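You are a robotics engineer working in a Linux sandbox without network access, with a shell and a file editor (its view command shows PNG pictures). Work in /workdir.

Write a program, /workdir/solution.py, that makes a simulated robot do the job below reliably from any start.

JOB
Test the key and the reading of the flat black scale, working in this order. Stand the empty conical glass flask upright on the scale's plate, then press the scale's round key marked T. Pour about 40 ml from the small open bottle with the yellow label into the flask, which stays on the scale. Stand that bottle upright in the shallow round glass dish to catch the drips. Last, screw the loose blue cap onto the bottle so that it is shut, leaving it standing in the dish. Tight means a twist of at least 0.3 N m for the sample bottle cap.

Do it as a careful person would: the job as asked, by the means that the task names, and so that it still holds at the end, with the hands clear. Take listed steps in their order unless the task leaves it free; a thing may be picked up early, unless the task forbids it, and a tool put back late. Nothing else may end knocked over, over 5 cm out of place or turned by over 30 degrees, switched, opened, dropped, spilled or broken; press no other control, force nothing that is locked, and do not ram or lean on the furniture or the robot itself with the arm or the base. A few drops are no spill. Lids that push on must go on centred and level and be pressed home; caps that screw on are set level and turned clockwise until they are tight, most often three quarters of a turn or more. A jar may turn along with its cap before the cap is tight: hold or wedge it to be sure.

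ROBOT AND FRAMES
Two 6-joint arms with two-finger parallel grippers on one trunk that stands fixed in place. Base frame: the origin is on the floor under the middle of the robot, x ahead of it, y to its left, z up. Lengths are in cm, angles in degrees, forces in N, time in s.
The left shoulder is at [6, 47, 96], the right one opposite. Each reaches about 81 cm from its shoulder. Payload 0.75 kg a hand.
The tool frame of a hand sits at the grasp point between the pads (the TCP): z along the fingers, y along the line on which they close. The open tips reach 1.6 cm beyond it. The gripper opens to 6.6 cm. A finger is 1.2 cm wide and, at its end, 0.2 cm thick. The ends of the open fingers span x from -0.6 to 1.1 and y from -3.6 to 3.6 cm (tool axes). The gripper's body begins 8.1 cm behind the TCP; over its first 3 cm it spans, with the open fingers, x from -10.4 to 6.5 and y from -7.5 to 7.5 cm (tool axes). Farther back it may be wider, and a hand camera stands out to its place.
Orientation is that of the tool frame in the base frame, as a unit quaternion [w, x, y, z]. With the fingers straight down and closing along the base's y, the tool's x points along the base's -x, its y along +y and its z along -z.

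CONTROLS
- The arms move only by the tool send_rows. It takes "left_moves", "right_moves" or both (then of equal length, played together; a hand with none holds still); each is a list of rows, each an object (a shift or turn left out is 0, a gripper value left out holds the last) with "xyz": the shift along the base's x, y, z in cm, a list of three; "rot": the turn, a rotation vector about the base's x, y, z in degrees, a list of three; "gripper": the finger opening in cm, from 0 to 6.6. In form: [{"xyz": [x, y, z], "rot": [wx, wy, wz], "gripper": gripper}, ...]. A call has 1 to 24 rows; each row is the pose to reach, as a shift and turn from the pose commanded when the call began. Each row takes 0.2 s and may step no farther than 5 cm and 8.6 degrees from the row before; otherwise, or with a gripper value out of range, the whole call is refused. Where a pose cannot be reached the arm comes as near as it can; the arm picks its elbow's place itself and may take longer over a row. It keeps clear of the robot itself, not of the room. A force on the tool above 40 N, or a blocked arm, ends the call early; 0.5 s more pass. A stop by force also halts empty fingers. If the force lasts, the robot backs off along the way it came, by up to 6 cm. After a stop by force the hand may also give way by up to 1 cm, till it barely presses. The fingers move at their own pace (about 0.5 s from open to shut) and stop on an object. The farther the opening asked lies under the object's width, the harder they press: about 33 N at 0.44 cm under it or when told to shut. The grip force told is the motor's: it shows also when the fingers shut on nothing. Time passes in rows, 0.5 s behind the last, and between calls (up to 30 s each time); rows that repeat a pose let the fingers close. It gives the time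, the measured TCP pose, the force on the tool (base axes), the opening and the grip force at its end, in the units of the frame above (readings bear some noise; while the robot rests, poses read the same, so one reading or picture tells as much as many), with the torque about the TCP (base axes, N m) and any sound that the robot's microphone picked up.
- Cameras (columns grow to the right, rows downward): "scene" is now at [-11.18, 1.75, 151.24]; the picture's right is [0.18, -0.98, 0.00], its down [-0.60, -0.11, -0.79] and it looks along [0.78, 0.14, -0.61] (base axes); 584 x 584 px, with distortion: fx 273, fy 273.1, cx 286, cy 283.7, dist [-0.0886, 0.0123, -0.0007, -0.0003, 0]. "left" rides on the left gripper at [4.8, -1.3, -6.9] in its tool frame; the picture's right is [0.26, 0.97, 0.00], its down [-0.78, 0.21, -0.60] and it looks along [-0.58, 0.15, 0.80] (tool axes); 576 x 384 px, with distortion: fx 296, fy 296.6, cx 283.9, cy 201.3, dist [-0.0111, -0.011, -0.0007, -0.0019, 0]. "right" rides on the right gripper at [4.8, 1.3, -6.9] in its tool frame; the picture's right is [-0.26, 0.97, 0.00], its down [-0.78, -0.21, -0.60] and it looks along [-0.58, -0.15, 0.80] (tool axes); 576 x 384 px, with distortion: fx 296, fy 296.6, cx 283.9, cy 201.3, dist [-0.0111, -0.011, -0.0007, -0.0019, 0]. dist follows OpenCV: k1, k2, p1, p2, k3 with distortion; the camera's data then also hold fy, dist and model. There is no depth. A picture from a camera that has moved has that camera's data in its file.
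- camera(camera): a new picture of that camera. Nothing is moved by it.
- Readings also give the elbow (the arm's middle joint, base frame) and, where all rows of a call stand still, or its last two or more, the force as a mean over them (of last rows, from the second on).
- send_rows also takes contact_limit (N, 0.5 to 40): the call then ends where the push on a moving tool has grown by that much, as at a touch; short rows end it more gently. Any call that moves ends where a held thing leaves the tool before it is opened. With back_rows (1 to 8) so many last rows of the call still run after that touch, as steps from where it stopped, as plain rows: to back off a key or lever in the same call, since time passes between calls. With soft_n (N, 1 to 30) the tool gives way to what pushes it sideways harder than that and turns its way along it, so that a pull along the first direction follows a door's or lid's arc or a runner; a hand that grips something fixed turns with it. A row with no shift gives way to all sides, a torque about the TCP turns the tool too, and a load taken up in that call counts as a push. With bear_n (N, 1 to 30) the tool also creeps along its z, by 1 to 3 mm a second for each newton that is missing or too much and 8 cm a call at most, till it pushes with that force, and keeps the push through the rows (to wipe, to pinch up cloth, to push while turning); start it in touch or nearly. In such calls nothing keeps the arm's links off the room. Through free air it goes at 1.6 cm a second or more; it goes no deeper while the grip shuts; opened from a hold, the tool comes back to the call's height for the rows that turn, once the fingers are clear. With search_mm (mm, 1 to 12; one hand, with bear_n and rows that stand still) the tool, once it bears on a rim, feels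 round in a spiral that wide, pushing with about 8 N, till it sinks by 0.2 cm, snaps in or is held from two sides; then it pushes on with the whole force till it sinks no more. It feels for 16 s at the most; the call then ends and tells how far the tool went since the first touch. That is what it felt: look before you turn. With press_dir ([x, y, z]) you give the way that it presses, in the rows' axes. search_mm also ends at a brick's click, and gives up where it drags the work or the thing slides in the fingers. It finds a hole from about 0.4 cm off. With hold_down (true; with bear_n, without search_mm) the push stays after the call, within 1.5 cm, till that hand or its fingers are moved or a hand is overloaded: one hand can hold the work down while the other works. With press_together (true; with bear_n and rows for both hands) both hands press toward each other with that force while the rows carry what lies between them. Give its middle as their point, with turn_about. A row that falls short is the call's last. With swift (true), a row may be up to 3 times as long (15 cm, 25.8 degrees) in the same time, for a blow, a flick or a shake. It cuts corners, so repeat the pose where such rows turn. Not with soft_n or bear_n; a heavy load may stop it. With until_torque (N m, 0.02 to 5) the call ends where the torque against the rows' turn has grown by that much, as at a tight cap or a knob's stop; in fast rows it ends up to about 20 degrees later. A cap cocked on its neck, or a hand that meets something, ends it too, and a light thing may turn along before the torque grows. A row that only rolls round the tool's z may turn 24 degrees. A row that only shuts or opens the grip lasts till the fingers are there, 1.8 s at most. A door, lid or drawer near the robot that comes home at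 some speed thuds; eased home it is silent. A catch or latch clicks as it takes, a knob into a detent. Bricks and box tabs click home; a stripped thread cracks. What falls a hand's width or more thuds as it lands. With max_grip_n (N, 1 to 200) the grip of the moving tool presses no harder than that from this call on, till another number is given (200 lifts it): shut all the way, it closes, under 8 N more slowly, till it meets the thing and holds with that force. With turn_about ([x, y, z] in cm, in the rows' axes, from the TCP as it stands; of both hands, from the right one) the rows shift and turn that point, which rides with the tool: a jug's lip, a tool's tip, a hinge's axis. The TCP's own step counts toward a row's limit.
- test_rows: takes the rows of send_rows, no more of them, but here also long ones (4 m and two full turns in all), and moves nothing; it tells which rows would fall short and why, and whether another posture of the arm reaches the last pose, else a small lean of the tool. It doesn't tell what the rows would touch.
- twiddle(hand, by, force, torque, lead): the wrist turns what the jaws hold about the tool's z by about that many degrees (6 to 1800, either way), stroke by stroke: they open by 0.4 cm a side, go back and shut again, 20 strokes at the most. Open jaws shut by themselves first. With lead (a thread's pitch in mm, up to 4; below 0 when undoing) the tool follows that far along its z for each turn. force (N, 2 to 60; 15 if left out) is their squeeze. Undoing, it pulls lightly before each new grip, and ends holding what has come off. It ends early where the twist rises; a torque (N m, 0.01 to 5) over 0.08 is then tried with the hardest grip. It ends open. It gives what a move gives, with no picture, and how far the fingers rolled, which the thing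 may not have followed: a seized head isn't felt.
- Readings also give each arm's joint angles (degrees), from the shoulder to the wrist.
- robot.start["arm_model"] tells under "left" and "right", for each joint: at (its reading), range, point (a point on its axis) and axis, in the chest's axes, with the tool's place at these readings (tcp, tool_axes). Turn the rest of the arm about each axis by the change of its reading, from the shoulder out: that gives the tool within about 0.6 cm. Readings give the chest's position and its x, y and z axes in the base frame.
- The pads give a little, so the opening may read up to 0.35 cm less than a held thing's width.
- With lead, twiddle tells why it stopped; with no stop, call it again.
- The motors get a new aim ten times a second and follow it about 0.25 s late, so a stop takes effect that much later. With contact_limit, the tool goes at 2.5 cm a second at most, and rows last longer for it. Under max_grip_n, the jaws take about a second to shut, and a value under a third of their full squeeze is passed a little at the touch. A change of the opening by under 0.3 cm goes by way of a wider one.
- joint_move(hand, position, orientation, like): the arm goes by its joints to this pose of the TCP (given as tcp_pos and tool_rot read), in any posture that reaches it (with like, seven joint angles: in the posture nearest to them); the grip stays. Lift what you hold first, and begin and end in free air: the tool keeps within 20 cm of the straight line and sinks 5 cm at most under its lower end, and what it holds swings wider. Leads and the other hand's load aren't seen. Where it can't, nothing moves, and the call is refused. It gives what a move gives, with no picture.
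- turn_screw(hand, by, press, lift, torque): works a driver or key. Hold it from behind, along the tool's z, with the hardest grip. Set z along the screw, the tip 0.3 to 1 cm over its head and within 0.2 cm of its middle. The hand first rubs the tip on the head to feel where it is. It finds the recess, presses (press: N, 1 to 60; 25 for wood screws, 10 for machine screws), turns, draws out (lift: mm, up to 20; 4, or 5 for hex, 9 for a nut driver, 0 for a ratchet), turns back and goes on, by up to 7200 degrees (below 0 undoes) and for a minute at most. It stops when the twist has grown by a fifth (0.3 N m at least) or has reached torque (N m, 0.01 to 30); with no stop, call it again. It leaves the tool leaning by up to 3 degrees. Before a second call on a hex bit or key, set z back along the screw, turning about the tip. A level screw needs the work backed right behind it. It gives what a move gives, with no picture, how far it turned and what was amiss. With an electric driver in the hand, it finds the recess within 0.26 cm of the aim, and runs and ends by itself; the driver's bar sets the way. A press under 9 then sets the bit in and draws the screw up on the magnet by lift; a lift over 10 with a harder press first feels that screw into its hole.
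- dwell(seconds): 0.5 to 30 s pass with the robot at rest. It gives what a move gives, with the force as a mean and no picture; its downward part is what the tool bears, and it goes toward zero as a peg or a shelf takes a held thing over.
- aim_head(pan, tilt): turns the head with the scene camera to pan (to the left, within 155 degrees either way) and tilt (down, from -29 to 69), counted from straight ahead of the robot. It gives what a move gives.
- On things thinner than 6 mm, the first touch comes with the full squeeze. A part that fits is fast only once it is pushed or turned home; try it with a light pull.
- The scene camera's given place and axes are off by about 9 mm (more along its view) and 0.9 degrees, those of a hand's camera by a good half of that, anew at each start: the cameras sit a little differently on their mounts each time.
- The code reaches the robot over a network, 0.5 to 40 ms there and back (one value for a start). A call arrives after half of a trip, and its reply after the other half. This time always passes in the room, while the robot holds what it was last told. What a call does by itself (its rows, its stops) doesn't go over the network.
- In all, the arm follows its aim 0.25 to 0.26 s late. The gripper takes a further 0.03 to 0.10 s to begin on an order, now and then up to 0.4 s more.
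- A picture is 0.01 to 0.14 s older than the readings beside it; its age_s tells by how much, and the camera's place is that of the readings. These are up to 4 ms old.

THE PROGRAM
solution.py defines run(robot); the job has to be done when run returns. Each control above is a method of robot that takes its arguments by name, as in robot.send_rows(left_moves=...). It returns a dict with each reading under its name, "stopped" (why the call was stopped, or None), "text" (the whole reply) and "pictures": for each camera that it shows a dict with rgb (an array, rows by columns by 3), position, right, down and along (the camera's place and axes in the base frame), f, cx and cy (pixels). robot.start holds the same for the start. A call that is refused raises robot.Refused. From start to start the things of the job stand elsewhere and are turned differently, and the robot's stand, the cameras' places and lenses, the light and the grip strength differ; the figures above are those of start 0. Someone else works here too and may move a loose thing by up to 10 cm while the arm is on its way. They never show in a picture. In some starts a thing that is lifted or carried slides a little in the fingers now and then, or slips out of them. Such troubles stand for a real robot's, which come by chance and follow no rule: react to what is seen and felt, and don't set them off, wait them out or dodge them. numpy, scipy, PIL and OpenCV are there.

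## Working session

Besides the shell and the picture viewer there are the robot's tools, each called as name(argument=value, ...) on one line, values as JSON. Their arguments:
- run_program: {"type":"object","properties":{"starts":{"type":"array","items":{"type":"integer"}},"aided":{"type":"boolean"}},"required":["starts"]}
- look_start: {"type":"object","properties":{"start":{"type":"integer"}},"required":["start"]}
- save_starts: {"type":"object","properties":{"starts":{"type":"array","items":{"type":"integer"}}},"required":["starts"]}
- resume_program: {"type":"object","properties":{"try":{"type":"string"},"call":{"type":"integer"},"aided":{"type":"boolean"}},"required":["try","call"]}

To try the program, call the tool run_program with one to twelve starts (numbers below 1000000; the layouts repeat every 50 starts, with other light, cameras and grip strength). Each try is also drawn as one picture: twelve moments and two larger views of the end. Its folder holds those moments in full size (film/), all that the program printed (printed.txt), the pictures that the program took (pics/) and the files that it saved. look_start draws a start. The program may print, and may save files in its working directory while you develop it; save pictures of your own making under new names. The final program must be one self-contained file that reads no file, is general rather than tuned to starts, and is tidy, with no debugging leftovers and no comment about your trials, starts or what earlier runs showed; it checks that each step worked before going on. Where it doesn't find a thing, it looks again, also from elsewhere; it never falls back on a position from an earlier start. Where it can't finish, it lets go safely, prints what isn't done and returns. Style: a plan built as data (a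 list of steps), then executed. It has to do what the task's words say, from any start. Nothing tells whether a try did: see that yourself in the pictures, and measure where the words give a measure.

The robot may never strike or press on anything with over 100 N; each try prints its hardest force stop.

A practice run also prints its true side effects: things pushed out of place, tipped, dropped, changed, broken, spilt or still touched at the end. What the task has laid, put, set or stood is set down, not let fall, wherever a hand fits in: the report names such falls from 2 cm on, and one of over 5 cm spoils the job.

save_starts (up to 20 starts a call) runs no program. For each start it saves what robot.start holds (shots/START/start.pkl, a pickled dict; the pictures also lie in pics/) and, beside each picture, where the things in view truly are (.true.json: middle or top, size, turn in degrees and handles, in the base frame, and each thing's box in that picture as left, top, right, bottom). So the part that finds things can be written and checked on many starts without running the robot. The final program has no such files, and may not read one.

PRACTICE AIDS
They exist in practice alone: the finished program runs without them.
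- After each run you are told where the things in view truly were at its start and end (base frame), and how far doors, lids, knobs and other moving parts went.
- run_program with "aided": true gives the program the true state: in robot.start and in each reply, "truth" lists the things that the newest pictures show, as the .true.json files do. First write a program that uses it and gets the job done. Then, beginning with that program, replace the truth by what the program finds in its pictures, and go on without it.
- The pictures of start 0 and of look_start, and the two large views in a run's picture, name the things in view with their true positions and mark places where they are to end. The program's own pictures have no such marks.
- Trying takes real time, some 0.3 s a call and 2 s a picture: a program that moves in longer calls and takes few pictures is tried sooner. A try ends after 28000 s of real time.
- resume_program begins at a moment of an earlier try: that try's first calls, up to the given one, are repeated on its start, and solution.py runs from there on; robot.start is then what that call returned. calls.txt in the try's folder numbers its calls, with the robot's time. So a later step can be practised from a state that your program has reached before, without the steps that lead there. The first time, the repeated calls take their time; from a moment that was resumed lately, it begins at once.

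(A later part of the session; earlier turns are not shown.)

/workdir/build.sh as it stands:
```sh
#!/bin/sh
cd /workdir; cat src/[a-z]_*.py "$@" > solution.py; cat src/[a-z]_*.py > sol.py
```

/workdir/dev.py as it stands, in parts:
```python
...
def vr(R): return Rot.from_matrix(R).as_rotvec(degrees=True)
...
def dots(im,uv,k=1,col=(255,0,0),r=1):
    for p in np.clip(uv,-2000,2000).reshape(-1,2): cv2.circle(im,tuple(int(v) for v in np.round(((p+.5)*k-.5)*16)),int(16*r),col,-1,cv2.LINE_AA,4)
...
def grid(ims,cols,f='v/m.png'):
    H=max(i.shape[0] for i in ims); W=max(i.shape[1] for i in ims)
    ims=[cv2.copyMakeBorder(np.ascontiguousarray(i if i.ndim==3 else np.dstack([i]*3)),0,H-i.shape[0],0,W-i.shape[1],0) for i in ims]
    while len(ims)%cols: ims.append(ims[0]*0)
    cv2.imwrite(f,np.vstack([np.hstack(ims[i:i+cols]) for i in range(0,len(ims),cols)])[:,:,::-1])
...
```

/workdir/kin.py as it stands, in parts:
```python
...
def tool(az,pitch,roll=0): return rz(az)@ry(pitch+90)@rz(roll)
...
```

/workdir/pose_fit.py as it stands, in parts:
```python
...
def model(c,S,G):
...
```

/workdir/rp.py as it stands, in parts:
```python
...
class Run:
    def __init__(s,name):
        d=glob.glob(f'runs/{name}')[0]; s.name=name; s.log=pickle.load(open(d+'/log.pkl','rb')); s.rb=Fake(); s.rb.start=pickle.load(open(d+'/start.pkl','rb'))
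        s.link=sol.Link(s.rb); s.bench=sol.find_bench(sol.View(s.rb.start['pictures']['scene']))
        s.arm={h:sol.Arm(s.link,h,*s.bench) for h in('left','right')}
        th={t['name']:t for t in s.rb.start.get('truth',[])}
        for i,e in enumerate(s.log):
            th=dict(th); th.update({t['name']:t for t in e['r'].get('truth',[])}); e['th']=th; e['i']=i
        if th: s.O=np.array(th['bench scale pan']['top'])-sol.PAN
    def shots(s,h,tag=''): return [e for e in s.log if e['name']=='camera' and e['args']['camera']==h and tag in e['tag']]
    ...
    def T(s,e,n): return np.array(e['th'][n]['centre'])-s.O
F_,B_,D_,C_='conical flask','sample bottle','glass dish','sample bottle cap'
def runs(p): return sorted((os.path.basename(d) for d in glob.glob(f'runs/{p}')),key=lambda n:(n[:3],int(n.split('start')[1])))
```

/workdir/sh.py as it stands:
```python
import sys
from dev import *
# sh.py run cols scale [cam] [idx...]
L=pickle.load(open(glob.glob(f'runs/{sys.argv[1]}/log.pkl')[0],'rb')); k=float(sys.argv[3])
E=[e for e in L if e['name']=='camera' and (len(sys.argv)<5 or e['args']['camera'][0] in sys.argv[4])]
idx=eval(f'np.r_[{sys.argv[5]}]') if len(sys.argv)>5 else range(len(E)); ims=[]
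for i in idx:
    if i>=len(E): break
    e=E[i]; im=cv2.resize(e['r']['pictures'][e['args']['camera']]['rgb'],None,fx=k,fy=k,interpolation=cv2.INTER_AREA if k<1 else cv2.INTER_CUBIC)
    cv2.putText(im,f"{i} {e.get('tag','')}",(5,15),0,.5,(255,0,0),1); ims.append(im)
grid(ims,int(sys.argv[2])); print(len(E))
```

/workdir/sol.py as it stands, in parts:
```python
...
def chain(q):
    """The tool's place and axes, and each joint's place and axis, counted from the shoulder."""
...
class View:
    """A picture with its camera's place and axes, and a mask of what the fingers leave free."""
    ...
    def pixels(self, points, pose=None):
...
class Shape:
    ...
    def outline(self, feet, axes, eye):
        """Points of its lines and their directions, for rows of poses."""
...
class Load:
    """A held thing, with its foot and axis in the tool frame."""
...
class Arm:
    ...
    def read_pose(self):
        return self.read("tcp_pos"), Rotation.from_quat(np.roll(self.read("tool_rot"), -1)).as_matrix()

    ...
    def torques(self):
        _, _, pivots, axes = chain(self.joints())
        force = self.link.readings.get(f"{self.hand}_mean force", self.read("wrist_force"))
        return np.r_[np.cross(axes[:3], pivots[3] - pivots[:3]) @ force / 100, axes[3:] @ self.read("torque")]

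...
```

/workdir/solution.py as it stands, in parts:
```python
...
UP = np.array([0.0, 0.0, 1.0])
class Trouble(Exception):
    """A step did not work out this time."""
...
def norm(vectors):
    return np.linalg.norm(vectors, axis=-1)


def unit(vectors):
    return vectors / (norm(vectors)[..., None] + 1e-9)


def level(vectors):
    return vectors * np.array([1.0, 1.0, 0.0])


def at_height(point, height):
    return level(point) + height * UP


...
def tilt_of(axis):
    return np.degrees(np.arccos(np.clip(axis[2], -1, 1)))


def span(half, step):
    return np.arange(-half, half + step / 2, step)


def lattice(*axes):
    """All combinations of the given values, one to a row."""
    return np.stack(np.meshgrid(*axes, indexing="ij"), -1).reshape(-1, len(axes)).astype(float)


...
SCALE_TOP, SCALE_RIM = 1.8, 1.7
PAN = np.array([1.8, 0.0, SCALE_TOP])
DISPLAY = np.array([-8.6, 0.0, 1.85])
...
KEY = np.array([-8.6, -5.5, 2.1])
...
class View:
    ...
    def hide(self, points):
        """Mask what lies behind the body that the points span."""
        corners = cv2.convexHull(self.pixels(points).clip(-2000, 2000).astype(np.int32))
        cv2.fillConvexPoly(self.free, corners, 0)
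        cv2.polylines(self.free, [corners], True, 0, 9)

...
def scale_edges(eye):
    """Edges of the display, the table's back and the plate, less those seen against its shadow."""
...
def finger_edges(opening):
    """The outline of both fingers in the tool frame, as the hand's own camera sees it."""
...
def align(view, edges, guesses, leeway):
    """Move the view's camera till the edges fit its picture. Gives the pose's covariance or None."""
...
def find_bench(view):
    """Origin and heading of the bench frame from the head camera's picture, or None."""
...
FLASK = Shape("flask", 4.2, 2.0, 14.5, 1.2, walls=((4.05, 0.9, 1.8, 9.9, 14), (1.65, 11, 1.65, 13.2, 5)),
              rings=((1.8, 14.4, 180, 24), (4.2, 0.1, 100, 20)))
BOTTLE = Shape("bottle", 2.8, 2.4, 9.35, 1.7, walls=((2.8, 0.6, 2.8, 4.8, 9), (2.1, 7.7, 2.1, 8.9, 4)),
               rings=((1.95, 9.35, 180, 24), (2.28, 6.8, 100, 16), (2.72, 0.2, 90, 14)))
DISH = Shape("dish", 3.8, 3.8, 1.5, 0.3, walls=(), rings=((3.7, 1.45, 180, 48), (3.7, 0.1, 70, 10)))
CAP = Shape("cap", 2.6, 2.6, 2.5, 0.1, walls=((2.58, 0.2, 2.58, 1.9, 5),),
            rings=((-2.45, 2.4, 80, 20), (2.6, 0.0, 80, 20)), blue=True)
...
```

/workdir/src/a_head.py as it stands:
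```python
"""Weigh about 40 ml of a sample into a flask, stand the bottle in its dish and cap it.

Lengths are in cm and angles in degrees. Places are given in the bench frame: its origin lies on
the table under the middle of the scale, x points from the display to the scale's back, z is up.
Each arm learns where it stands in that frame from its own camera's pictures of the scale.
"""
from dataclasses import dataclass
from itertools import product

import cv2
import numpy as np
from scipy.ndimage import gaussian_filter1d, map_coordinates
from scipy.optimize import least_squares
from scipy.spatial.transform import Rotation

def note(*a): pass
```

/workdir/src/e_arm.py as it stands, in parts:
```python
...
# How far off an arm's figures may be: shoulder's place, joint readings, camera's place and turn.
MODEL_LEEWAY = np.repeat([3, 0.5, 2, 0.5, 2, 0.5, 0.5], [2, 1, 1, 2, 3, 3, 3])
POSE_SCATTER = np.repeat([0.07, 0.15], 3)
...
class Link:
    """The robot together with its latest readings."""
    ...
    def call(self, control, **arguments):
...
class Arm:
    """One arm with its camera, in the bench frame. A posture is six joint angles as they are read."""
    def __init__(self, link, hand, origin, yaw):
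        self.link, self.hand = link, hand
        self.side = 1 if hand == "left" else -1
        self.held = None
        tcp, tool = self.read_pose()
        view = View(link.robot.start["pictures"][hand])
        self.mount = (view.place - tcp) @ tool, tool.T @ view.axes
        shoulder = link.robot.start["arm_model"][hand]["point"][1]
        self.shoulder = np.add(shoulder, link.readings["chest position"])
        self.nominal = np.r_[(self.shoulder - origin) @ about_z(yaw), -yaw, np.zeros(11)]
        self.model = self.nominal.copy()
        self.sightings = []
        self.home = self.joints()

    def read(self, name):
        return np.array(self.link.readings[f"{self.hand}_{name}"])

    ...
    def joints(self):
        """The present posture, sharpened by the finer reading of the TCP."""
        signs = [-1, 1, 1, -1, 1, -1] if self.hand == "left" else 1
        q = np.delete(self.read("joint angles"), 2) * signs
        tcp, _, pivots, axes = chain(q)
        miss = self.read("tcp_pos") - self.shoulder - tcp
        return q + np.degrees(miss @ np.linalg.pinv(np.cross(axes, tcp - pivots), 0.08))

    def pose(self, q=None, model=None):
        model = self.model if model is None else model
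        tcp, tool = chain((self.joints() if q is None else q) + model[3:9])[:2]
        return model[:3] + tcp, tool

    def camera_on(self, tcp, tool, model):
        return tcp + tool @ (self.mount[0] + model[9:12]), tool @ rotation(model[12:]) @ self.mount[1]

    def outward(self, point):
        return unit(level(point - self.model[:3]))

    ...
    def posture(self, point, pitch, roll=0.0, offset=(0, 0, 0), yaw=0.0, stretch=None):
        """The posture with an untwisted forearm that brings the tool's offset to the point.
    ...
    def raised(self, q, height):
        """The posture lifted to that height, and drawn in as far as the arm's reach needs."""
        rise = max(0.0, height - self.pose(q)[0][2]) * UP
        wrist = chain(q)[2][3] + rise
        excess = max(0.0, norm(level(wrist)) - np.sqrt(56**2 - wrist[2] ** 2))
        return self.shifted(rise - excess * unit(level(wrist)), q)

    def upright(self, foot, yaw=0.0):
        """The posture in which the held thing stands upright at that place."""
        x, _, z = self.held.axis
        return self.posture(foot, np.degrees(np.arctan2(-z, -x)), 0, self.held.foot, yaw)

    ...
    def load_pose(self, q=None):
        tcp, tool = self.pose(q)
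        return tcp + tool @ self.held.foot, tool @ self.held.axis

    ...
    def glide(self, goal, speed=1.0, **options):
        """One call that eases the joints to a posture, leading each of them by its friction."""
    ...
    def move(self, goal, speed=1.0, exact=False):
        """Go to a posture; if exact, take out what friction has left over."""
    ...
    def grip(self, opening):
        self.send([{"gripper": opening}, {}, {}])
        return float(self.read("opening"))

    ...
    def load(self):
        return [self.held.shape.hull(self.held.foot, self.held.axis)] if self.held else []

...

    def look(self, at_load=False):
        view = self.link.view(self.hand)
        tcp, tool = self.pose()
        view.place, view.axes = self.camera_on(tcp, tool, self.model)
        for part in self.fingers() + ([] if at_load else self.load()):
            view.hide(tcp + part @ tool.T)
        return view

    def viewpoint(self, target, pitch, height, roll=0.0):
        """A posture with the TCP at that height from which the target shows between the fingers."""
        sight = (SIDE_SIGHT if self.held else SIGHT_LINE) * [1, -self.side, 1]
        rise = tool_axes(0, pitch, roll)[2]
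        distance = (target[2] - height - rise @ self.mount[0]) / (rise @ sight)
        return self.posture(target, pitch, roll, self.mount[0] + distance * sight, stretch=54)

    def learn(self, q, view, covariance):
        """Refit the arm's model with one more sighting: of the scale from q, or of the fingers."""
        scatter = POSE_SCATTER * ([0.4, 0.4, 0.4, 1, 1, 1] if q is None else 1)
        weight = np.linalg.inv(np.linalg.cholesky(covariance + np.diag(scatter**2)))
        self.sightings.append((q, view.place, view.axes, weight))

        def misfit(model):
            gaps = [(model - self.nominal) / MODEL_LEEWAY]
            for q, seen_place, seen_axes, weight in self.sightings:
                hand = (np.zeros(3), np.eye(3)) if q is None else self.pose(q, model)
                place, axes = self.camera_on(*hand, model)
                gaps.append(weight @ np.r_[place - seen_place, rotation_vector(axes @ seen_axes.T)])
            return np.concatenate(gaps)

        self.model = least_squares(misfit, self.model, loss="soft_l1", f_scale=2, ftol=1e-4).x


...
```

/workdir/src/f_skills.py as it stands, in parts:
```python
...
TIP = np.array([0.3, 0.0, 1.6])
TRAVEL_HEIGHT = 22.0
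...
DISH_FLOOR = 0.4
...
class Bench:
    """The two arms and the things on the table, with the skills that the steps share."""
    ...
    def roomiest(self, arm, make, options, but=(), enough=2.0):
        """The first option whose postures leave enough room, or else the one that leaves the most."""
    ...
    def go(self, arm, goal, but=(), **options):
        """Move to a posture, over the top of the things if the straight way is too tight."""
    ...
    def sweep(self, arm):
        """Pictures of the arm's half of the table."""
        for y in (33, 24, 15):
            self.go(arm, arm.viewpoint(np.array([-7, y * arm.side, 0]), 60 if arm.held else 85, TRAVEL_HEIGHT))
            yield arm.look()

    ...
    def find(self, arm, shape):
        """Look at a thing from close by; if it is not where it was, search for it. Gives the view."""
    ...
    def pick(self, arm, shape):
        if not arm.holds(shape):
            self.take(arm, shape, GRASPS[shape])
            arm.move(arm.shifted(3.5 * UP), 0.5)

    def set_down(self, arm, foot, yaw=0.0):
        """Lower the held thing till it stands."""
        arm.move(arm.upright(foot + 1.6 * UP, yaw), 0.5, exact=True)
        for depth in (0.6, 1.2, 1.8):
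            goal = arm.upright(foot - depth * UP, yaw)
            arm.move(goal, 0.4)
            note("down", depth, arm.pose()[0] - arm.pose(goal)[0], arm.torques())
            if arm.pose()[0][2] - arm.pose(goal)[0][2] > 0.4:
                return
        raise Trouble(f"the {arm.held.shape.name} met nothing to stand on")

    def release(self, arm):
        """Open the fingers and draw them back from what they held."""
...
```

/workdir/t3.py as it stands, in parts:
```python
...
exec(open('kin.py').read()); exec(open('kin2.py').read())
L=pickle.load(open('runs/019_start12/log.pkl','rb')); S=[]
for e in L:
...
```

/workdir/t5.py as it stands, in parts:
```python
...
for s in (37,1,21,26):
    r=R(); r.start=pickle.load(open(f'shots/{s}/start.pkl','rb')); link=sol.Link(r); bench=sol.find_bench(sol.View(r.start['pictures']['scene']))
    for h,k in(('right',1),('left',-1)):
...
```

```bash
cd /workdir; cat > src/g_steps.py <<'E'

# ---------------------------------------------------------------- steps

SCALE_VIEWS = [(85, 21, 0), (75, 21, 80), (75, 21, -80), (55, 22, -60), (15, 25, -150), (58, 21, 0)]


def calibrate(bench, hand):
    """Learn from pictures of its fingers and of the scale how an arm truly stands."""
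    frame = find_bench(bench.link.view("scene"))
    if frame is None:
        raise Trouble("the scale is not to be seen")
    arm = bench.arms[hand] = Arm(bench.link, hand, *frame)
    shots = []
    for pitch, height, roll in SCALE_VIEWS:
        arm.move(arm.viewpoint(np.array([-5, 0, SCALE_TOP]), pitch, height, -arm.side * roll))
        shots.append((arm.joints(), bench.link.view(hand)))
    fingers = copy(shots[0][1])
    fingers.grey = np.sort([view.grey for _, view in shots], 0)[-2:].mean(0)
    fingers.place, fingers.axes = arm.mount
    shifts = span(1.4, 0.2)
    arm.learn(None, fingers, align(fingers, finger_edges(float(arm.read("opening"))),
                                   lattice(shifts, shifts, shifts, [0], [0], [0]), np.repeat([0.5, 0.4], 3)))
    for rough in (True, False):
        for index, (q, view) in enumerate(shots):
            view = arm.placed(view, q)
            shifts = span(rough * (4 if len(arm.sightings) > 1 else 7), 0.5)
            guesses = lattice(shifts, shifts, [0], [0], [0], span(6 * rough, 3))
            leeway = np.repeat([2.0, 4.0] if rough else [0.4, 0.8], 3)
            arm.learn(q, view, align(view, scale_edges(view.place), guesses, leeway))
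    if len(arm.sightings) < 5:
        raise Trouble(f"the {hand} camera does not show the scale clearly")


def survey(bench, hand, shapes):
    arm = bench.arms[hand]
    views = list(bench.sweep(arm))
    for shape in shapes:
        foot = bench.spot(arm, shape, views)
        if foot is None:
            bench.find(arm, shape)
        else:
            bench.feet[shape] = foot


def stand_flask(bench):
    left, right = bench.arms["left"], bench.arms["right"]
    bench.pick(left, FLASK)
    spot = PAN - np.clip(norm(level(PAN - right.model[:3])) - 68, 0, 3.4) * right.outward(PAN)
    bench.go(left, left.upright(spot + 1.8 * UP), [FLASK], speed=0.6)
    bench.set_down(left, spot)
    bench.release(left)
    bench.feet[FLASK] = spot
    bench.find(left, FLASK)


def watch(bench):
    left = bench.arms["left"]
    bench.go(left, left.viewpoint(DISPLAY, 70, 20))
    return left.look()


def press_key(bench):
    right = bench.arms["right"]
    watch(bench)
    bench.find(right, FLASK)
    right.grip(0)

    def over_key(pitch, roll, heights=(6, 3, 0)):
        return [right.posture(KEY + height * UP, pitch, roll, TIP) for height in heights]

    lean = bench.roomiest(right, lambda *lean: over_key(*lean, (7, 4, 2)),
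                          product((65, 75, 55, 45), (0, 45, -45, 90, -90)))
    for q in over_key(*lean, (7, 1)):
        bench.go(right, q, exact=True)
    for q in over_key(*lean, np.arange(0, -2.5, -0.4)):
        reply = right.glide(q, 0.5)
        note("key", right.pose()[0] + right.pose()[1] @ TIP - KEY)
        if "click" in reply.get("heard", ""):
            break
    right.move(over_key(*lean, (7,))[0])
    right.move(right.raised(right.joints(), TRAVEL_HEIGHT))
    watch(bench)


def lip_of(foot, axis):
    return foot + BOTTLE.height * axis + 1.85 * unit(axis * axis[2] - UP)


def pouring(arm, mouth, tilt, start, joints):
    """The posture that tilts the bottle with its lip over the mouth, changing only the given joints."""
    def misfit(angles):
        q = start.copy()
        q[joints] = angles
        foot, axis = arm.load_pose(q)
        aim = mouth + np.interp(tilt, [60, 70, 81], [LIP + 0.8, LIP + 0.3, LIP]) * UP - BACK * unit(level(axis))
        return np.r_[lip_of(foot, axis) - aim, tilt_of(axis) - tilt, 0.01 * (q - start)[[1, 2, 4]].sum(),
                     0.02 * min(0, q[2] - 40)]

    q = start.copy()
    q[joints] = least_squares(misfit, start[joints]).x
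    return q

LIP, BACK = 1.2, 0.3

def pour(bench):
    right = bench.arms["right"]
    bench.pick(right, BOTTLE)
    right.look(True)
    mouth = bench.feet[FLASK] + FLASK.height * UP
    ready = pouring(right, mouth, 74, right.posture(mouth, 15, -75, stretch=54), [0, 1, 2, 4, 5])
    aside = ready + [-7, 0, 0, 0, 0, 30]
    right.move(right.raised(right.joints(), 15), 0.6)
    right.move(aside, 0.6, exact=True)
    right.look(True)

    def tip(tilt, speed):
        right.move(pouring(right, mouth, tilt, right.joints(), [0, 4, 5]), speed)
        right.look(True)
        note("tip", tilt)

    right.move(pouring(right, mouth, 62, right.joints(), [0, 4, 5]) - [3, 0, 0, 0, 0, 0], 0.5)
    tip(63, 0.3)
    tip(66, 0.3)
    for tilt in (76, 81):
        tip(tilt, 0.5)
        for _ in range(3):
            bench.arms["left"].look()
            bench.link.call("dwell", seconds=0.7)
    tip(64, 1)
    right.move(aside, 0.6)
    bench.arms["left"].look()


def stand_bottle(bench):
    right = bench.arms["right"]
    bench.feet.pop(BOTTLE)
    bench.find(right, DISH)
    spot = at_height(bench.feet[DISH], DISH_FLOOR)
    bench.go(right, right.upright(spot + 3.5 * UP), speed=0.6)
    right.look(True)
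    bench.set_down(right, spot)
    bench.release(right)
    bench.feet[BOTTLE] = spot
    bench.find(right, BOTTLE)


def lay_cap(bench):
    right = bench.arms["right"]
    bench.pick(right, CAP)
    bench.feet.pop(CAP)
    bench.find(right, BOTTLE)
    spot = bench.feet[BOTTLE] + 7.9 * UP
    bench.go(right, right.upright(spot + 4 * UP), speed=0.6)
    right.look(True)
    right.move(right.upright(spot + 2.2 * UP), 0.5, exact=True)
    right.look(True)
    bench.set_down(right, spot)
    right.look(True)
    bench.release(right)
    bench.feet[CAP] = spot
    bench.find(right, CAP)


def run(robot):
    bench = Bench(robot)
    for step, *arguments in [(calibrate, "right"), (survey, "right", (BOTTLE, DISH, CAP)), (calibrate, "left"),
                             (survey, "left", (FLASK,)), (stand_flask,), (press_key,), (pour,), (stand_bottle,), (lay_cap,)]:
        note("STEP", step.__name__, bench=bench)
        step(bench, *arguments)
E
python3 - <<'E'
s=open('src/e_arm.py').read()
a=s.index("    def look(self"); b=s.index("    def viewpoint")
s=s[:a]+'''    def placed(self, view, q=None, at_load=False):
        """The hand's view with its camera in the bench frame and the fingers and the load masked."""
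        view, (tcp, tool) = copy(view), self.pose(q)
        view.place, view.axes = self.camera_on(tcp, tool, self.model)
        view.free = np.ones_like(view.free)
        for part in self.fingers() + ([] if at_load else self.load()):
            view.hide(tcp + part @ tool.T)
        return view

    def look(self, at_load=False):
        return self.placed(self.link.view(self.hand), at_load=at_load)

'''+s[b:]
s=s.replace("        self.sightings = []\n","        self.sightings = {}\n")
s=s.replace('''        scatter = POSE''','''        if covariance is None:
            return
        scatter = POSE''')
s=s.replace("self.sightings.append((q, view.place, view.axes, weight))","self.sightings[str(q)] = q, view.place, view.axes, weight")
s=s.replace("weight in self.sightings:","weight in self.sightings.values():")
s=s.replace("MODEL_LEEWAY = np.repeat([3, 0.5, 2, 0.5, 2, 0.5, 0.5], [2, 1, 1, 2, 3, 3, 3])","MODEL_LEEWAY = np.repeat([3, 0.15, 2, 0.5, 2.5, 0.5, 0.4], [2, 1, 1, 2, 3, 3, 3])")
open('src/e_arm.py','w').write(s)
s=open('src/a_head.py').read()
s=s.replace("from dataclasses","from copy import copy\nfrom dataclasses")
open('src/a_head.py','w').write(s)
s=open('src/f_skills.py').read()
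s=s.replace("for y in (33, 24, 15):","for y in (14, 23, 32):").replace("arm.upright(foot + 1.6 * UP, yaw), 0.5","arm.upright(foot + 1.9 * UP, yaw), 0.5")
open('src/f_skills.py','w').write(s)
E
cat > devtail.py <<'E'


# ---- DEV HARNESS
import pickle, traceback, sys
np.set_printoptions(precision=2,suppress=True,linewidth=200)
LOG=[]; TH={}; ARMS={}; NOTES=[]; STATE={}; BRIEF=[]
def _tag(): return '/'.join(f.name for f in traceback.extract_stack()[:-1] if f.filename.endswith('solution.py') and f.name[0] not in '_<' and f.name not in('run','main','view','look','send','glide','advance','call','attempt','note','move','carry_out'))
def _plain(b): return dict(feet={s.name:f.copy() for s,f in b.feet.items()},extra={k:v for k,v in vars(b).items() if k not in('link','arms','feet','left','right')},arms={h:{**{k:v for k,v in vars(a).items() if k not in('link','sightings','held')},'held':a.held and (a.held.shape.name,a.held.foot,a.held.axis)} for h,a in ARMS.items()})
def note(*a,bench=None):
    st=LOG[-1]['state'] if LOG else {}
    s=' '.join('%.2f'%x if isinstance(x,float) else str(x) for x in a)
    if a[0]=='tip' and B_ in TH:
        f,ax=ARMS['right'].load_pose(); u=unit(level(ax)); d=lip_of(T(B_)-4.675*ax,ax)-T(F_)-7.25*UP; s+=' tilt %.1f true %s along %.2f side %.2f up %.2f'%(tilt_of(ax),TH[B_]['tilt'],d@u,np.cross(u,d)[2],d[2])
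    NOTES.append('%d %.0fs %s'%(len(LOG),st.get('clock',0),s))
_call=Link.call
def _logged(self,control,**k):
    try: r=_call(self,control,**k)
    except Trouble as e: note('REFUSED',_tag(),e); raise
    for t in r.get('truth',[]):
        n=t['name']
        if n in NAME.values() and n in TH and norm(np.subtract(t['centre'],TH[n]['centre']))>1.5 and not any(a.held and NAME[a.held.shape.name]==n for a in ARMS.values()): note('  moved',n,np.subtract(t['centre'],TH[n]['centre']),t['tilt'])
        TH[n]=t
    tag=_tag(); rr=r
    if control!='camera': rr={a:b for a,b in r.items() if a!='pictures'}
    LOG.append(dict(name=control,args=k,r=rr,state={a:b for a,b in self.readings.items() if a not in('pictures','truth','text')},tag=tag,models={h:a.model.copy() for h,a in ARMS.items()},bench=_plain(STATE['b']) if STATE else None))
    if r['stopped']: note('STOPPED',tag,r['stopped'][:150])
    for a in r:
        if 'reach' in a or 'short' in a or "can't" in a or 'itself' in a: note('EXTRA',tag,a[:130],str(r[a])[:160])
    if 'heard' in r: note('HEARD',tag,r['heard'])
    if control=='camera' and k['camera'] in ARMS:
        a=ARMS[k['camera']]
        if a.held and NAME[a.held.shape.name] in [t['name'] for t in r.get('truth',[])]:
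            f,ax=a.load_pose(); n=NAME[a.held.shape.name]; note('  held',a.held.shape.name,'err',f+ax*a.held.shape.height/2-T(n),'tilt',float(tilt_of(ax)),TH[n]['tilt'],'op',a.read('opening'))
    return r
Link.call=_logged
_init=Arm.__init__
def _arm(self,*a): _init(self,*a); ARMS[self.hand]=self
Arm.__init__=_arm
_binit=Bench.__init__
def _bench(self,*a): _binit(self,*a); STATE['b']=self
Bench.__init__=_bench
F_,B_,D_,C_='conical flask','sample bottle','glass dish','sample bottle cap'
NAME=dict(flask=F_,bottle=B_,dish=D_,cap=C_)
def T(n): return np.array(TH[n]['centre'])-TH['bench scale pan']['top']+PAN
_locate=locate
def locate(shape,views,places):
    f,s=_locate(shape,views,places); n=NAME[shape.name]
    note('  loc',_tag()[:-7],shape.name,f,float(s),*(('err',f+shape.height/2*UP-T(n)) if n in TH else ())); return f,s
_move=Arm.move
def _mv(self,goal,speed=1.0,exact=False):
    n=len(LOG); r=_move(self,goal,speed,exact)
    if exact: note('  exact',_tag(),len(LOG)-n,self.pose()[0]-self.pose(goal)[0])
    return r
Arm.move=_mv
_run=globals().get('run')
def run(robot):
    for t in robot.start.get('truth',[]): TH[t['name']]=t
    try: globals().get('main',_run)(robot)
    except Exception as e: note('CRASH',traceback.format_exc()[-700:]); print(NOTES[-1][-300:])
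    finally:
        pickle.dump(robot.start,open('start.pkl','wb')); pickle.dump(LOG,open('log.pkl','wb')); open('notes.txt','w').write('\n'.join(NOTES)+'\n')
E
./build.sh devtail.py; python3 -c "import solution"; df -h /workdir | tail -1; du -sh runs
```

```text
/dev/vda        252G  2.5G   79G   4% /
677M	runs
```

run_program(starts=[4,21,37], aided=true)

```text
start 4: the program ran to its end; ended at 111 s after 55 calls; force stops 0; side effects: none; picture: runs/021_start4/film.png
truly, at the start (base frame, cm): conical flask middle [45.4, 29.2, 97.2], turned 124.0 degrees; bench scale pan top [50.8, 0.0, 91.8], turned -90.0 degrees; bench scale tare button middle [40.4, -5.5, 91.9], slid to -0.0 (shut 0.0, open 0.2); sample bottle middle [49.9, -22.6, 94.7], turned 54.0 degrees; glass dish middle [36.7, -20.3, 90.7], turned 16.0 degrees; hood light switch middle [50.9, 45.0, 130.0], turned to 14.0 degrees (shut -14.0, open 14.0); fan switch middle [50.9, 45.0, 137.0], turned to 14.0 degrees (shut -14.0, open 14.0); memory module middle [68.8, -45.9, 93.3], turned -116.0 degrees
truly, at the end (base frame, cm): conical flask middle [51.3, 22.0, 97.2], turned 127.0 degrees; bench scale pan top [50.8, 0.0, 91.8], turned -90.0 degrees; bench scale tare button middle [40.4, -5.5, 91.9], slid to -0.0 (shut 0.0, open 0.2); sample bottle middle [49.9, -22.6, 94.7], turned 54.0 degrees; glass dish middle [36.7, -20.3, 90.7], turned 16.0 degrees; hood light switch middle [50.9, 45.0, 130.0], turned to 14.0 degrees (shut -14.0, open 14.0); waste bottle cap middle [71.5, 21.5, 106.4], turned -90.0 degrees; fan switch middle [50.9, 45.0, 137.0], turned to 14.0 degrees (shut -14.0, open 14.0); sample bottle cap middle [32.5, -5.0, 91.2], turned -90.0 degrees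; waste bottle middle [71.5, 21.5, 98.6], turned -90.0 degrees; wash bottle middle [72.6, 32.5, 100.5], turned -30.0 degrees; bench scale middle [49.0, 0.0, 90.9], turned -90.0 degrees; memory module middle [67.9, -42.8, 91.9], turned -116.0 degrees; memory module middle [68.5, -44.0, 91.9], turned -116.0 degrees; memory module middle [68.8, -45.9, 93.3], turned -116.0 degrees; slotted board rack middle [69.4, -44.7, 91.5], turned -116.0 degrees
truly, parts that move: bench scale tare button slides from 0 (shut) to 2 (open) mm: -0 at the start, -0 to -0 on the way, -0 at the end; hood light switch turns from -14 (shut) to 14 (open) degrees: 14 at the start, 14 to 14 on the way, 14 at the end; fan switch turns from -14 (shut) to 14 (open) degrees: 14 at the start, 14 to 14 on the way, 14 at the end
^^^^^^
  File "solution.py", line 770, in pick
    self.take(arm, shape, GRASPS[shape])
    ~~~~~~~~~^^^^^^^^^^^^^^^^^^^^^^^^^^^
  File "solution.py", line 761, in take
    raise Trouble(f"the {shape.name} is no longer where it was seen")
<run_path>.Trouble: the flask is no longer where it was seen

start 21: the program ran to its end; ended at 178 s after 96 calls; force stops 0; side effects: none; picture: runs/021_start21/film.png
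truly, at the start (base frame, cm): conical flask middle [38.7, 22.3, 97.2], turned 77.0 degrees; bench scale pan top [45.8, -5.0, 91.8], turned -90.0 degrees; sample bottle middle [50.7, -20.2, 94.7], turned 154.0 degrees; glass dish middle [29.2, -28.5, 90.7], turned 159.0 degrees; hood light switch middle [45.9, 40.0, 130.0], turned to 14.0 degrees (shut -14.0, open 14.0); fan switch middle [45.9, 40.0, 137.0], turned to 14.0 degrees (shut -14.0, open 14.0); memory module middle [62.9, -47.8, 91.9], turned -116.0 degrees; memory module middle [63.8, -50.9, 93.3], turned -116.0 degrees; memory module middle [63.5, -49.0, 91.9], turned -116.0 degrees; memory module middle [64.9, -51.3, 92.0], turned -116.0 degrees; white vent plug middle [70.0, -50.0, 101.4], turned -90.0 degrees; slotted board rack middle [64.4, -49.7, 91.5], turned -116.0 degrees; bluish PTFE tubing middle [71.9, -48.5, 105.7]; white vent plug middle [70.8, -55.2, 103.4], turned -90.0 degrees; memory module middle [66.9, -49.7, 91.9], turned -116.0 degrees; sample bottle cap middle [27.5, -10.0, 91.2], turned -90.0 degrees
truly, at the end (base frame, cm): conical flask middle [45.7, -4.8, 99.0], turned 58.0 degrees; bench scale pan top [45.8, -5.0, 91.8], turned -90.0 degrees; bench scale tare button middle [35.4, -10.5, 91.9], slid to -0.0 (shut 0.0, open 0.2); sample bottle middle [50.7, -20.2, 94.7], turned 154.0 degrees; glass dish middle [29.2, -28.5, 90.7], turned 159.0 degrees; memory module middle [61.2, -19.5, 90.5], turned -85.0 degrees; bench scale middle [44.0, -5.0, 90.9], turned -90.0 degrees; intake tray middle [64.5, -20.0, 91.6], turned -86.0 degrees; memory module middle [64.6, -20.2, 90.5], turned -87.0 degrees; sample bottle cap middle [27.5, -10.0, 91.2], turned -90.0 degrees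; laptop memory module middle [68.3, -23.5, 90.5], turned -84.0 degrees; laptop memory module middle [67.8, -15.5, 90.5], turned -86.0 degrees; memory module middle [62.9, -47.8, 91.9], turned -116.0 degrees; memory module middle [63.5, -49.0, 91.9], turned -116.0 degrees; slotted board rack middle [64.4, -49.7, 91.5], turned -116.0 degrees; memory module middle [63.8, -50.9, 93.3], turned -116.0 degrees
truly, parts that move: hood light switch turns from -14 (shut) to 14 (open) degrees: 14 at the start, 14 to 14 on the way, 14 at the end; fan switch turns from -14 (shut) to 14 (open) degrees: 14 at the start, 14 to 14 on the way, 14 at the end; bench scale tare button slides from 0 (shut) to 2 (open) mm: -0 at the start, -0 to 2 on the way, -0 at the end; stirrer switch turns from -14 (shut) to 14 (open) degrees: -14 at the start, -14 to -14 on the way, -14 at the end; stirrer speed dial turns from 0 (shut) to 270 (open) degrees: 0 at the start, 0 to 0 on the way, 0 at the end
^^^^^
  File "solution.py", line 770, in pick
    self.take(arm, shape, GRASPS[shape])
    ~~~~~~~~~^^^^^^^^^^^^^^^^^^^^^^^^^^^
  File "solution.py", line 761, in take
    raise Trouble(f"the {shape.name} is no longer where it was seen")
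<run_path>.Trouble: the bottle is no longer where it was seen

start 37: the program ran to its end; ended at 203 s after 108 calls; force stops 8, the hardest at 40 N; side effects: sample bottle tipped; sample bottle is still touched; picture: runs/021_start37/film.png
truly, at the start (base frame, cm): conical flask middle [62.3, 24.2, 97.2], turned -123.0 degrees; bench scale pan top [65.8, 5.0, 91.8], turned -90.0 degrees; sample bottle middle [67.9, -17.8, 94.7], turned -14.0 degrees; glass dish middle [52.1, -19.6, 90.7], turned -24.0 degrees; hood light switch middle [65.9, 50.0, 130.0], turned to 14.0 degrees (shut -14.0, open 14.0); fan switch middle [65.9, 50.0, 137.0], turned to 14.0 degrees (shut -14.0, open 14.0)
truly, at the end (base frame, cm): conical flask middle [63.0, 2.6, 99.0], turned -139.0 degrees; bench scale pan top [65.8, 5.0, 91.8], turned -90.0 degrees; bench scale tare button middle [55.4, -0.5, 91.9], slid to -0.0 (shut 0.0, open 0.2); sample bottle middle [75.4, -6.6, 101.3], turned 11.0 degrees; glass dish middle [52.1, -19.6, 90.7], turned -24.0 degrees; intake tray middle [84.5, -10.0, 91.6], turned -86.0 degrees; memory module middle [84.6, -10.2, 90.5], turned -87.0 degrees; laptop memory module middle [87.8, -5.5, 90.5], turned -86.0 degrees; laptop memory module middle [88.3, -13.5, 90.5], turned -84.0 degrees; bench scale middle [64.0, 5.0, 90.9], turned -90.0 degrees; sample bottle cap middle [47.5, 0.0, 91.2], turned -90.0 degrees; water bottle cap middle [101.5, -8.0, 102.9], turned -90.0 degrees; water bottle middle [101.5, -8.0, 96.8], turned -90.0 degrees; lab beaker middle [101.0, 5.0, 94.7], turned 80.0 degrees; short stir bar middle [92.0, 16.0, 90.4], turned -90.0 degrees; long stir bar middle [96.0, 15.0, 90.4], turned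 -90.0 degrees
truly, parts that move: hood light switch turns from -14 (shut) to 14 (open) degrees: 14 at the start, 14 to 14 on the way, 14 at the end; fan switch turns from -14 (shut) to 14 (open) degrees: 14 at the start, 14 to 14 on the way, 14 at the end; bench scale tare button slides from 0 (shut) to 2 (open) mm: -0 at the start, -0 to 0.9 on the way, -0 at the end; stirrer speed dial turns from 0 (shut) to 270 (open) degrees: 0 at the start, 0 to 0 on the way, 0 at the end; right waste cupboard door turns from 0 (shut) to 108 (open) degrees: 0 at the start, 0 to 0 on the way, 0 at the end
^^^^^^^^^^^^
  File "solution.py", line 582, in advance
    raise Trouble(f"the {self.hand} arm {stop}")
<run_path>.Trouble: the right arm stopped in row 8 (right hand): the force on the tool passed its limit at 40 N (the readings are from after the stop); the commanded pose is now the measured one
```

```bash
cd /workdir; for s in 4 21 37; do echo == $s; grep -v '^ \|^<run' runs/021_start$s/notes.txt | cut -c1-150; done; python3 sh.py 021_start21 4 .7 lr 18:30
```

```text
== 4
0 0s STEP calibrate
19 44s STEP survey
25 51s   loc survey/spot bottle [  0.96 -22.54   0.  ] 0.44 err [ 0.06  0.06 -0.03]
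25 51s   loc survey/spot dish [-12.24 -20.24   0.  ] 0.58 err [0.06 0.06 0.05]
25 51s   loc survey/spot cap [-16.58  -5.2    0.  ] 0.27 err [-0.08 -0.2   0.05]
25 51s STEP calibrate
44 95s STEP survey
50 103s   loc survey/spot flask [-3.46 29.2   0.  ] 0.57 err [0.14 0.   0.05]
50 103s STEP stand_flask
51 105s room left (75, np.float64(20.5), 0) 2.00
53 107s   loc stand_flask/pick/take/find flask [-3.46 29.16  0.  ] 0.59 err [ 0.14 -0.04  0.05]
53 107s room left (38, 0, 12.0) 2.00
53 107s   moved conical flask [ 5.9 -7.2  0. ] 0
55 111s   loc stand_flask/pick/take flask [-0.5  28.82  0.  ] 0.15 err [-2.8   6.82  0.05]
55 111s CRASH Traceback (most recent call last):

== 21
0 0s STEP calibrate
19 43s STEP survey
25 50s   loc survey/spot bottle [  7.54 -14.96   0.  ] 0.41 err [ 0.84  0.24 -0.03]
25 50s   loc survey/spot dish [-14.34 -23.38   0.  ] 0.54 err [0.46 0.12 0.05]
25 50s   loc survey/spot cap [-16.08  -4.92   0.  ] 0.24 err [0.42 0.08 0.05]
25 50s STEP calibrate
45 96s STEP survey
51 104s   loc survey/spot flask [-5.12 27.2   0.  ] 0.64 err [ 0.18 -0.1   0.05]
51 104s STEP stand_flask
52 106s room left (75, np.float64(20.5), 0) 2.00
54 107s   loc stand_flask/pick/take/find flask [-5.08 27.2   0.  ] 0.60 err [ 0.22 -0.1   0.05]
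54 107s room left (38, 0, 12.0) 2.00
56 111s   loc stand_flask/pick/take flask [-4.96 27.04  0.  ] 0.37 err [ 0.34 -0.26  0.05]
59 116s   exact stand_flask/pick/take 3 [-0.04 -0.   -0.04]
65 128s   exact stand_flask/set_down 2 [ 0.07  0.04 -0.05]
66 130s down 0.60 [0.09 0.05 0.67] [ 0.59 -3.22 -1.41 -0.08  0.55 -0.04]
69 136s room left (75, np.float64(22.3), 0) 2.00
71 140s   loc stand_flask/find flask [ 1.92 -0.04  1.8 ] 0.56 err [ 0.22 -0.24  0.05]
71 140s STEP press_key
73 142s room right (75, np.float64(22.3), 0) 2.00
75 145s   loc press_key/find flask [1.76 0.54 1.8 ] 0.59 err [0.06 0.34 0.05]
76 147s room right (65, 0) 2.00
79 152s   exact press_key/go 3 [-0.11  0.07  0.02]
83 157s   exact press_key/go 4 [-0.14  0.09  0.04]
84 159s HEARD press_key click
84 159s key [ 0.11 -0.04  0.03]
88 164s STEP pour
89 165s room right (75, np.float64(15.35), 0) 2.00
91 168s   loc pour/pick/take/find bottle [  7.04 -14.72   0.  ] 0.53 err [ 0.34  0.48 -0.03]
91 168s room right (30, 0, 3.0) 2.00
91 168s detour [4.08 3.26 2.6  2.09 1.85 1.7  1.62 1.61 1.68 1.81 2.02 2.3  2.67 3.13 3.69 4.35]
96 178s   loc pour/pick/take bottle [  6.8  -13.52   0.  ] 0.32 err [ 0.1   1.68 -0.03]
96 178s CRASH Traceback (most recent call last):

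== 37
0 0s STEP calibrate
19 43s STEP survey
25 50s   loc survey/spot bottle [  4.08 -22.66   0.  ] 0.45 err [ 0.18  0.14 -0.03]
25 50s   loc survey/spot dish [-11.46 -24.5    0.  ] 0.48 err [0.44 0.1  0.05]
25 50s   loc survey/spot cap [-16.22  -5.08   0.  ] 0.21 err [ 0.28 -0.08  0.05]
25 50s STEP calibrate
44 94s STEP survey
50 102s   loc survey/spot flask [-1.74 19.24  0.  ] 0.60 err [-0.04  0.04  0.05]
50 102s STEP stand_flask
51 103s room left (75, np.float64(20.5), 0) 2.00
53 105s   loc stand_flask/pick/take/find flask [-1.74 19.28  0.  ] 0.62 err [-0.04  0.08  0.05]
53 105s room left (38, 0, 12.0) 2.00
55 110s   loc stand_flask/pick/take flask [-2.24 19.32  0.  ] 0.37 err [-0.54  0.12  0.05]
56 112s   exact stand_flask/pick/take 1 [0.02 0.05 0.04]
64 128s   exact stand_flask/set_down 4 [-0.02  0.04 -0.06]
65 130s down 0.60 [-0.1   0.06  0.66] [-0.3   3.9  -0.14  0.1   0.41  0.05]
68 136s room left (75, np.float64(22.3), 0) 2.00
70 140s   loc stand_flask/find flask [-0.72 -2.54  1.8 ] 0.57 err [ 0.28 -0.14  0.05]
70 140s STEP press_key
72 142s room right (75, np.float64(22.3), 0) 2.00
74 144s   loc press_key/find flask [-0.8  -2.26  1.8 ] 0.54 err [0.2  0.14 0.05]
75 146s room right (55, 0) 2.00
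78 152s   exact press_key/go 3 [ 0.01 -0.03 -0.08]
79 153s STOPPED press_key/go stopped in row 3 (right hand): the force on the tool passed its limit at 40 N (the readings are from after the stop); the
82 157s   exact press_key/go 4 [ 0.02  0.06 -0.03]
83 158s HEARD press_key click
83 158s key [-0.01 -0.05  0.01]
87 164s STEP pour
88 165s room right (75, np.float64(15.35), 0) 2.00
90 168s   loc pour/pick/take/find bottle [  3.82 -22.82   0.  ] 0.42 err [-0.08 -0.02 -0.03]
90 168s room right (40, 0, 3.2) 2.00
92 172s   loc pour/pick/take bottle [  4.28 -22.48   0.  ] 0.36 err [ 0.38  0.32 -0.03]
94 176s   exact pour/pick/take 2 [-0.07  0.03 -0.07]
97 180s   held bottle err [-0.08  0.06 -0.  ] tilt 1.12 1 op 5.54
101 191s STOPPED pour stopped in row 6 (right hand): the force on the tool passed its limit at 40 N (the readings are from after the stop); the comman
103 194s STOPPED pour stopped in row 7 (right hand): the force on the tool passed its limit at 40 N (the readings are from after the stop); the comman
104 196s STOPPED pour stopped in row 6 (right hand): the force on the tool passed its limit at 40 N (the readings are from after the stop); the comman
105 198s STOPPED pour stopped in row 6 (right hand): the force on the tool passed its limit at 40 N (the readings are from after the stop); the comman
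106 200s STOPPED pour stopped in row 9 (right hand): the force on the tool passed its limit at 40 N (the readings are from after the stop); the comman
107 201s STOPPED pour stopped in row 4 (right hand): the force on the tool passed its limit at 40 N (the readings are from after the stop); the comman
108 203s STOPPED pour stopped in row 8 (right hand): the force on the tool passed its limit at 40 N (the readings are from after the stop); the comman
108 203s CRASH  run

26
```

View /workdir/v/m.png

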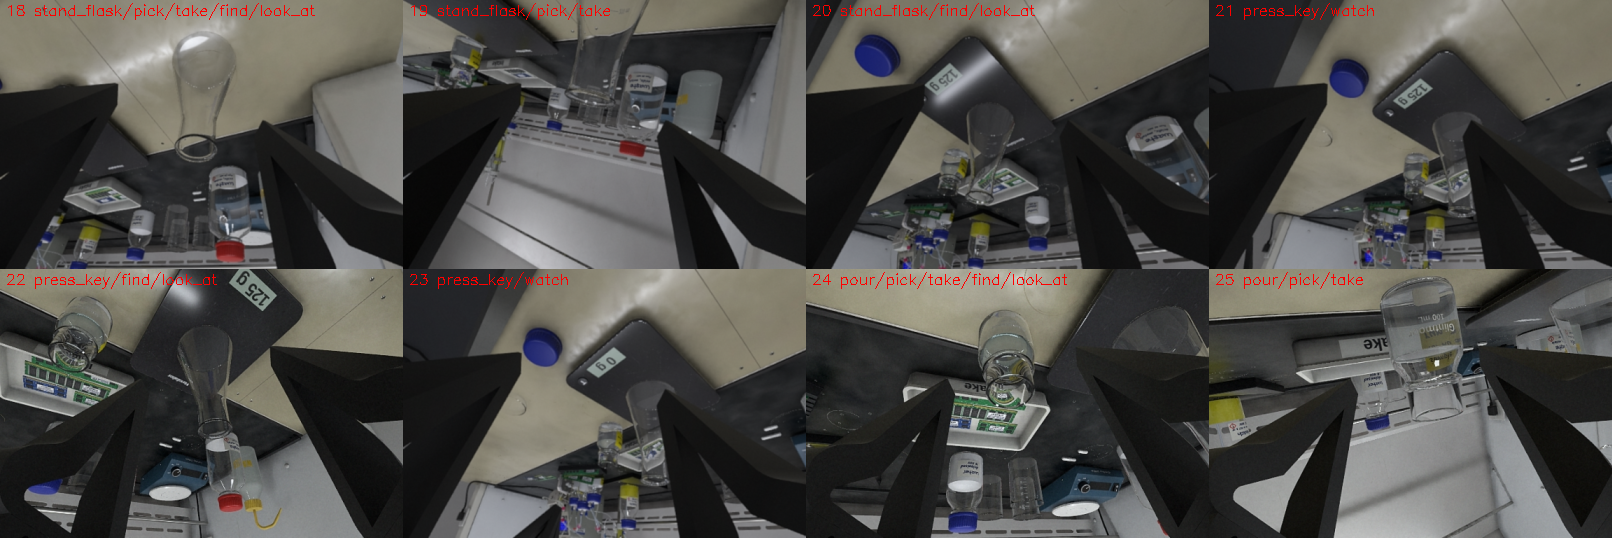

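```bash
cd /workdir; cat > rp.py <<'E'
"""replay helpers"""
from dev import *
import sol,time,sys,os
F_,B_,D_,C_='conical flask','sample bottle','glass dish','sample bottle cap'
SH={s.name:s for s in(sol.FLASK,sol.BOTTLE,sol.DISH,sol.CAP)}; NAME=dict(flask=F_,bottle=B_,dish=D_,cap=C_); UP=sol.UP
class Fake:
    class Refused(Exception): pass
    def camera(s,camera): return s.cur
class Run:
    def __init__(s,name):
        d=glob.glob(f'runs/{name}')[0]; s.name=name; s.log=pickle.load(open(d+'/log.pkl','rb')); s.rb=Fake(); s.rb.start=pickle.load(open(d+'/start.pkl','rb'))
        s.link=sol.Link(s.rb); th={t['name']:t for t in s.rb.start.get('truth',[])}
        s.bench=sol.find_bench(sol.View(s.rb.start['pictures']['scene'])) or (np.zeros(3),0)
        s.arm={h:sol.Arm(s.link,h,*s.bench) for h in('left','right')}
        for i,e in enumerate(s.log):
            th=dict(th); th.update({t['name']:t for t in e['r'].get('truth',[])}); e['th']=th; e['i']=i+1
        if th: s.O=np.array(th['bench scale pan']['top'])-sol.PAN
    def shots(s,h='',tag=''): return [e for e in s.log if e['name']=='camera' and e['args']['camera']!='scene' and h in e['args']['camera'] and tag in e['tag']+'$']
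    def at(s,e,logged=True):
        s.link.readings=e['state']; s.rb.cur=e['r']
        for h,m in e['models'].items():
            if logged: s.arm[h].model=m
            x=e.get('bench') and e['bench']['arms'][h]['held']; s.arm[h].held=sol.Load(SH[x[0]],*x[1:]) if x else None
    def view(s,e,logged=True,at_load=False): s.at(e,logged); return s.arm[e['args']['camera']].look(at_load)
    def T(s,e,n): return np.array(e['th'][n]['centre'])-s.O
    def foot(s,e,S): return s.T(e,NAME[S.name])-S.height/2*UP
def runs(p): return sorted((os.path.basename(d) for d in glob.glob(f'runs/{p}')),key=lambda n:(n[:3],int(n.split('start')[1])))
def label(im,t): cv2.putText(im,str(t),(5,15),0,.5,(255,0,0),1); return im
E
cat > t17.py <<'E'
from rp import *
r=Run('021_start21'); ims=[]
for e in r.shots('right'):
    v=r.view(e); a=r.arm['right']; im=v.rgb.astype(np.uint8); q=a.joints()
    print(e['i'],q,e['state']['right_joint angles'],vr(sol.chain(q)[1]@a.read_pose()[1].T),a.torques())
    dots(im,v.pixels(sol.BOTTLE.outline(r.foot(e,sol.BOTTLE)[None],UP,v.place)[0])); dots(im,v.pixels(sol.scale_edges(v.place)[0])); ims.append(label(im,e['i']))
grid([ims[i] for i in(3,4,5,8,-2,-1)],3)
E
python3 t17.py
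```

```text
3 [55.16 12.41 64.77  0.18 98.17 -0.  ] [55.2, 12.4, 0.0, 64.8, 0.2, 98.2, 0.0] [ 0.03 -0.02  0.12] [-0.16 -2.02  1.64 -0.08  0.2  -0.01]
6 [59.98 12.26 64.37 -0.31 87.5  80.5 ] [60.0, 12.3, 0.0, 64.4, -0.3, 87.5, 80.5] [-0.01 -0.03  0.04] [-0.37  2.7   0.34  0.02  0.41 -0.02]
10 [ 45.5    2.37  78.58   0.    83.7  -79.9 ] [45.5, 2.4, 0.0, 78.6, 0.0, 83.7, -79.9] [-0.06 -0.02 -0.08] [ 0.5   2.8   0.14 -0.09 -0.4   0.02]
12 [ 44.48 -38.03 118.43  -0.61  64.18 -59.9 ] [44.5, -38.0, 0.0, 118.5, -0.6, 64.2, -59.9] [-0.1  -0.09  0.02] [-0.23  1.23 -2.17  0.05  0.46 -0.03]
15 [  36.66  -38.    133.91    1.3     9.3  -151.3 ] [36.7, -38.0, 0.0, 133.9, 1.3, 9.3, -151.3] [ 0.02 -0.04 -0.09] [ 0.13 -1.41 -2.16 -0.06  0.49 -0.06]
19 [ 56.49 -35.03 118.23   0.59  65.47  -0.  ] [56.5, -35.0, 0.0, 118.3, 0.6, 65.5, 0.0] [ 0.06 -0.04  0.02] [-0.32  0.47  2.67  0.06 -0.37  0.03]
21 [48.71 -9.48 90.52 -3.69 92.   -0.5 ] [48.7, -9.5, 0.0, 90.5, -3.7, 92.0, -0.5] [-0.03 -0.07 -0.07] [ 0.48 -0.94  2.46  0.12 -0.42  0.  ]
23 [ 39.35 -20.87 100.47  -4.26  92.96  -0.2 ] [39.3, -20.9, 0.0, 100.5, -4.3, 93.0, -0.2] [ 0.01 -0.05  0.04] [ 0.33  2.52 -1.2   0.08 -0.42  0.04]
25 [ 25.97 -28.2  106.13  -3.83  94.76  -0.4 ] [26.0, -28.2, 0.0, 106.2, -3.8, 94.8, -0.4] [-0.   -0.05 -0.04] [ 0.18  2.36 -1.22 -0.07 -0.46  0.02]
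75 [50.1  11.2  65.65 -4.   85.86 -0.7 ] [50.1, 11.2, 0.0, 65.7, -4.0, 85.9, -0.7] [-0.04 -0.15  0.03] [-0.22 -2.03  1.54 -0.05  0.41 -0.05]
91 [34.13 10.17 80.57 -3.89 72.29 -0.7 ] [34.1, 10.2, 0.0, 80.6, -3.9, 72.3, -0.7] [ 0.06 -0.08  0.02] [ 0.2  -1.71 -1.56  0.03 -0.01 -0.04]
96 [ 33.49  -3.69 133.34  -3.8  -12.23  -0.6 ] [33.5, -3.6, 0.0, 133.4, -3.8, -12.2, -0.6] [-0.05 -0.05  0.03] [ 0.46 -1.76 -2.06  0.    0.46  0.  ]
```

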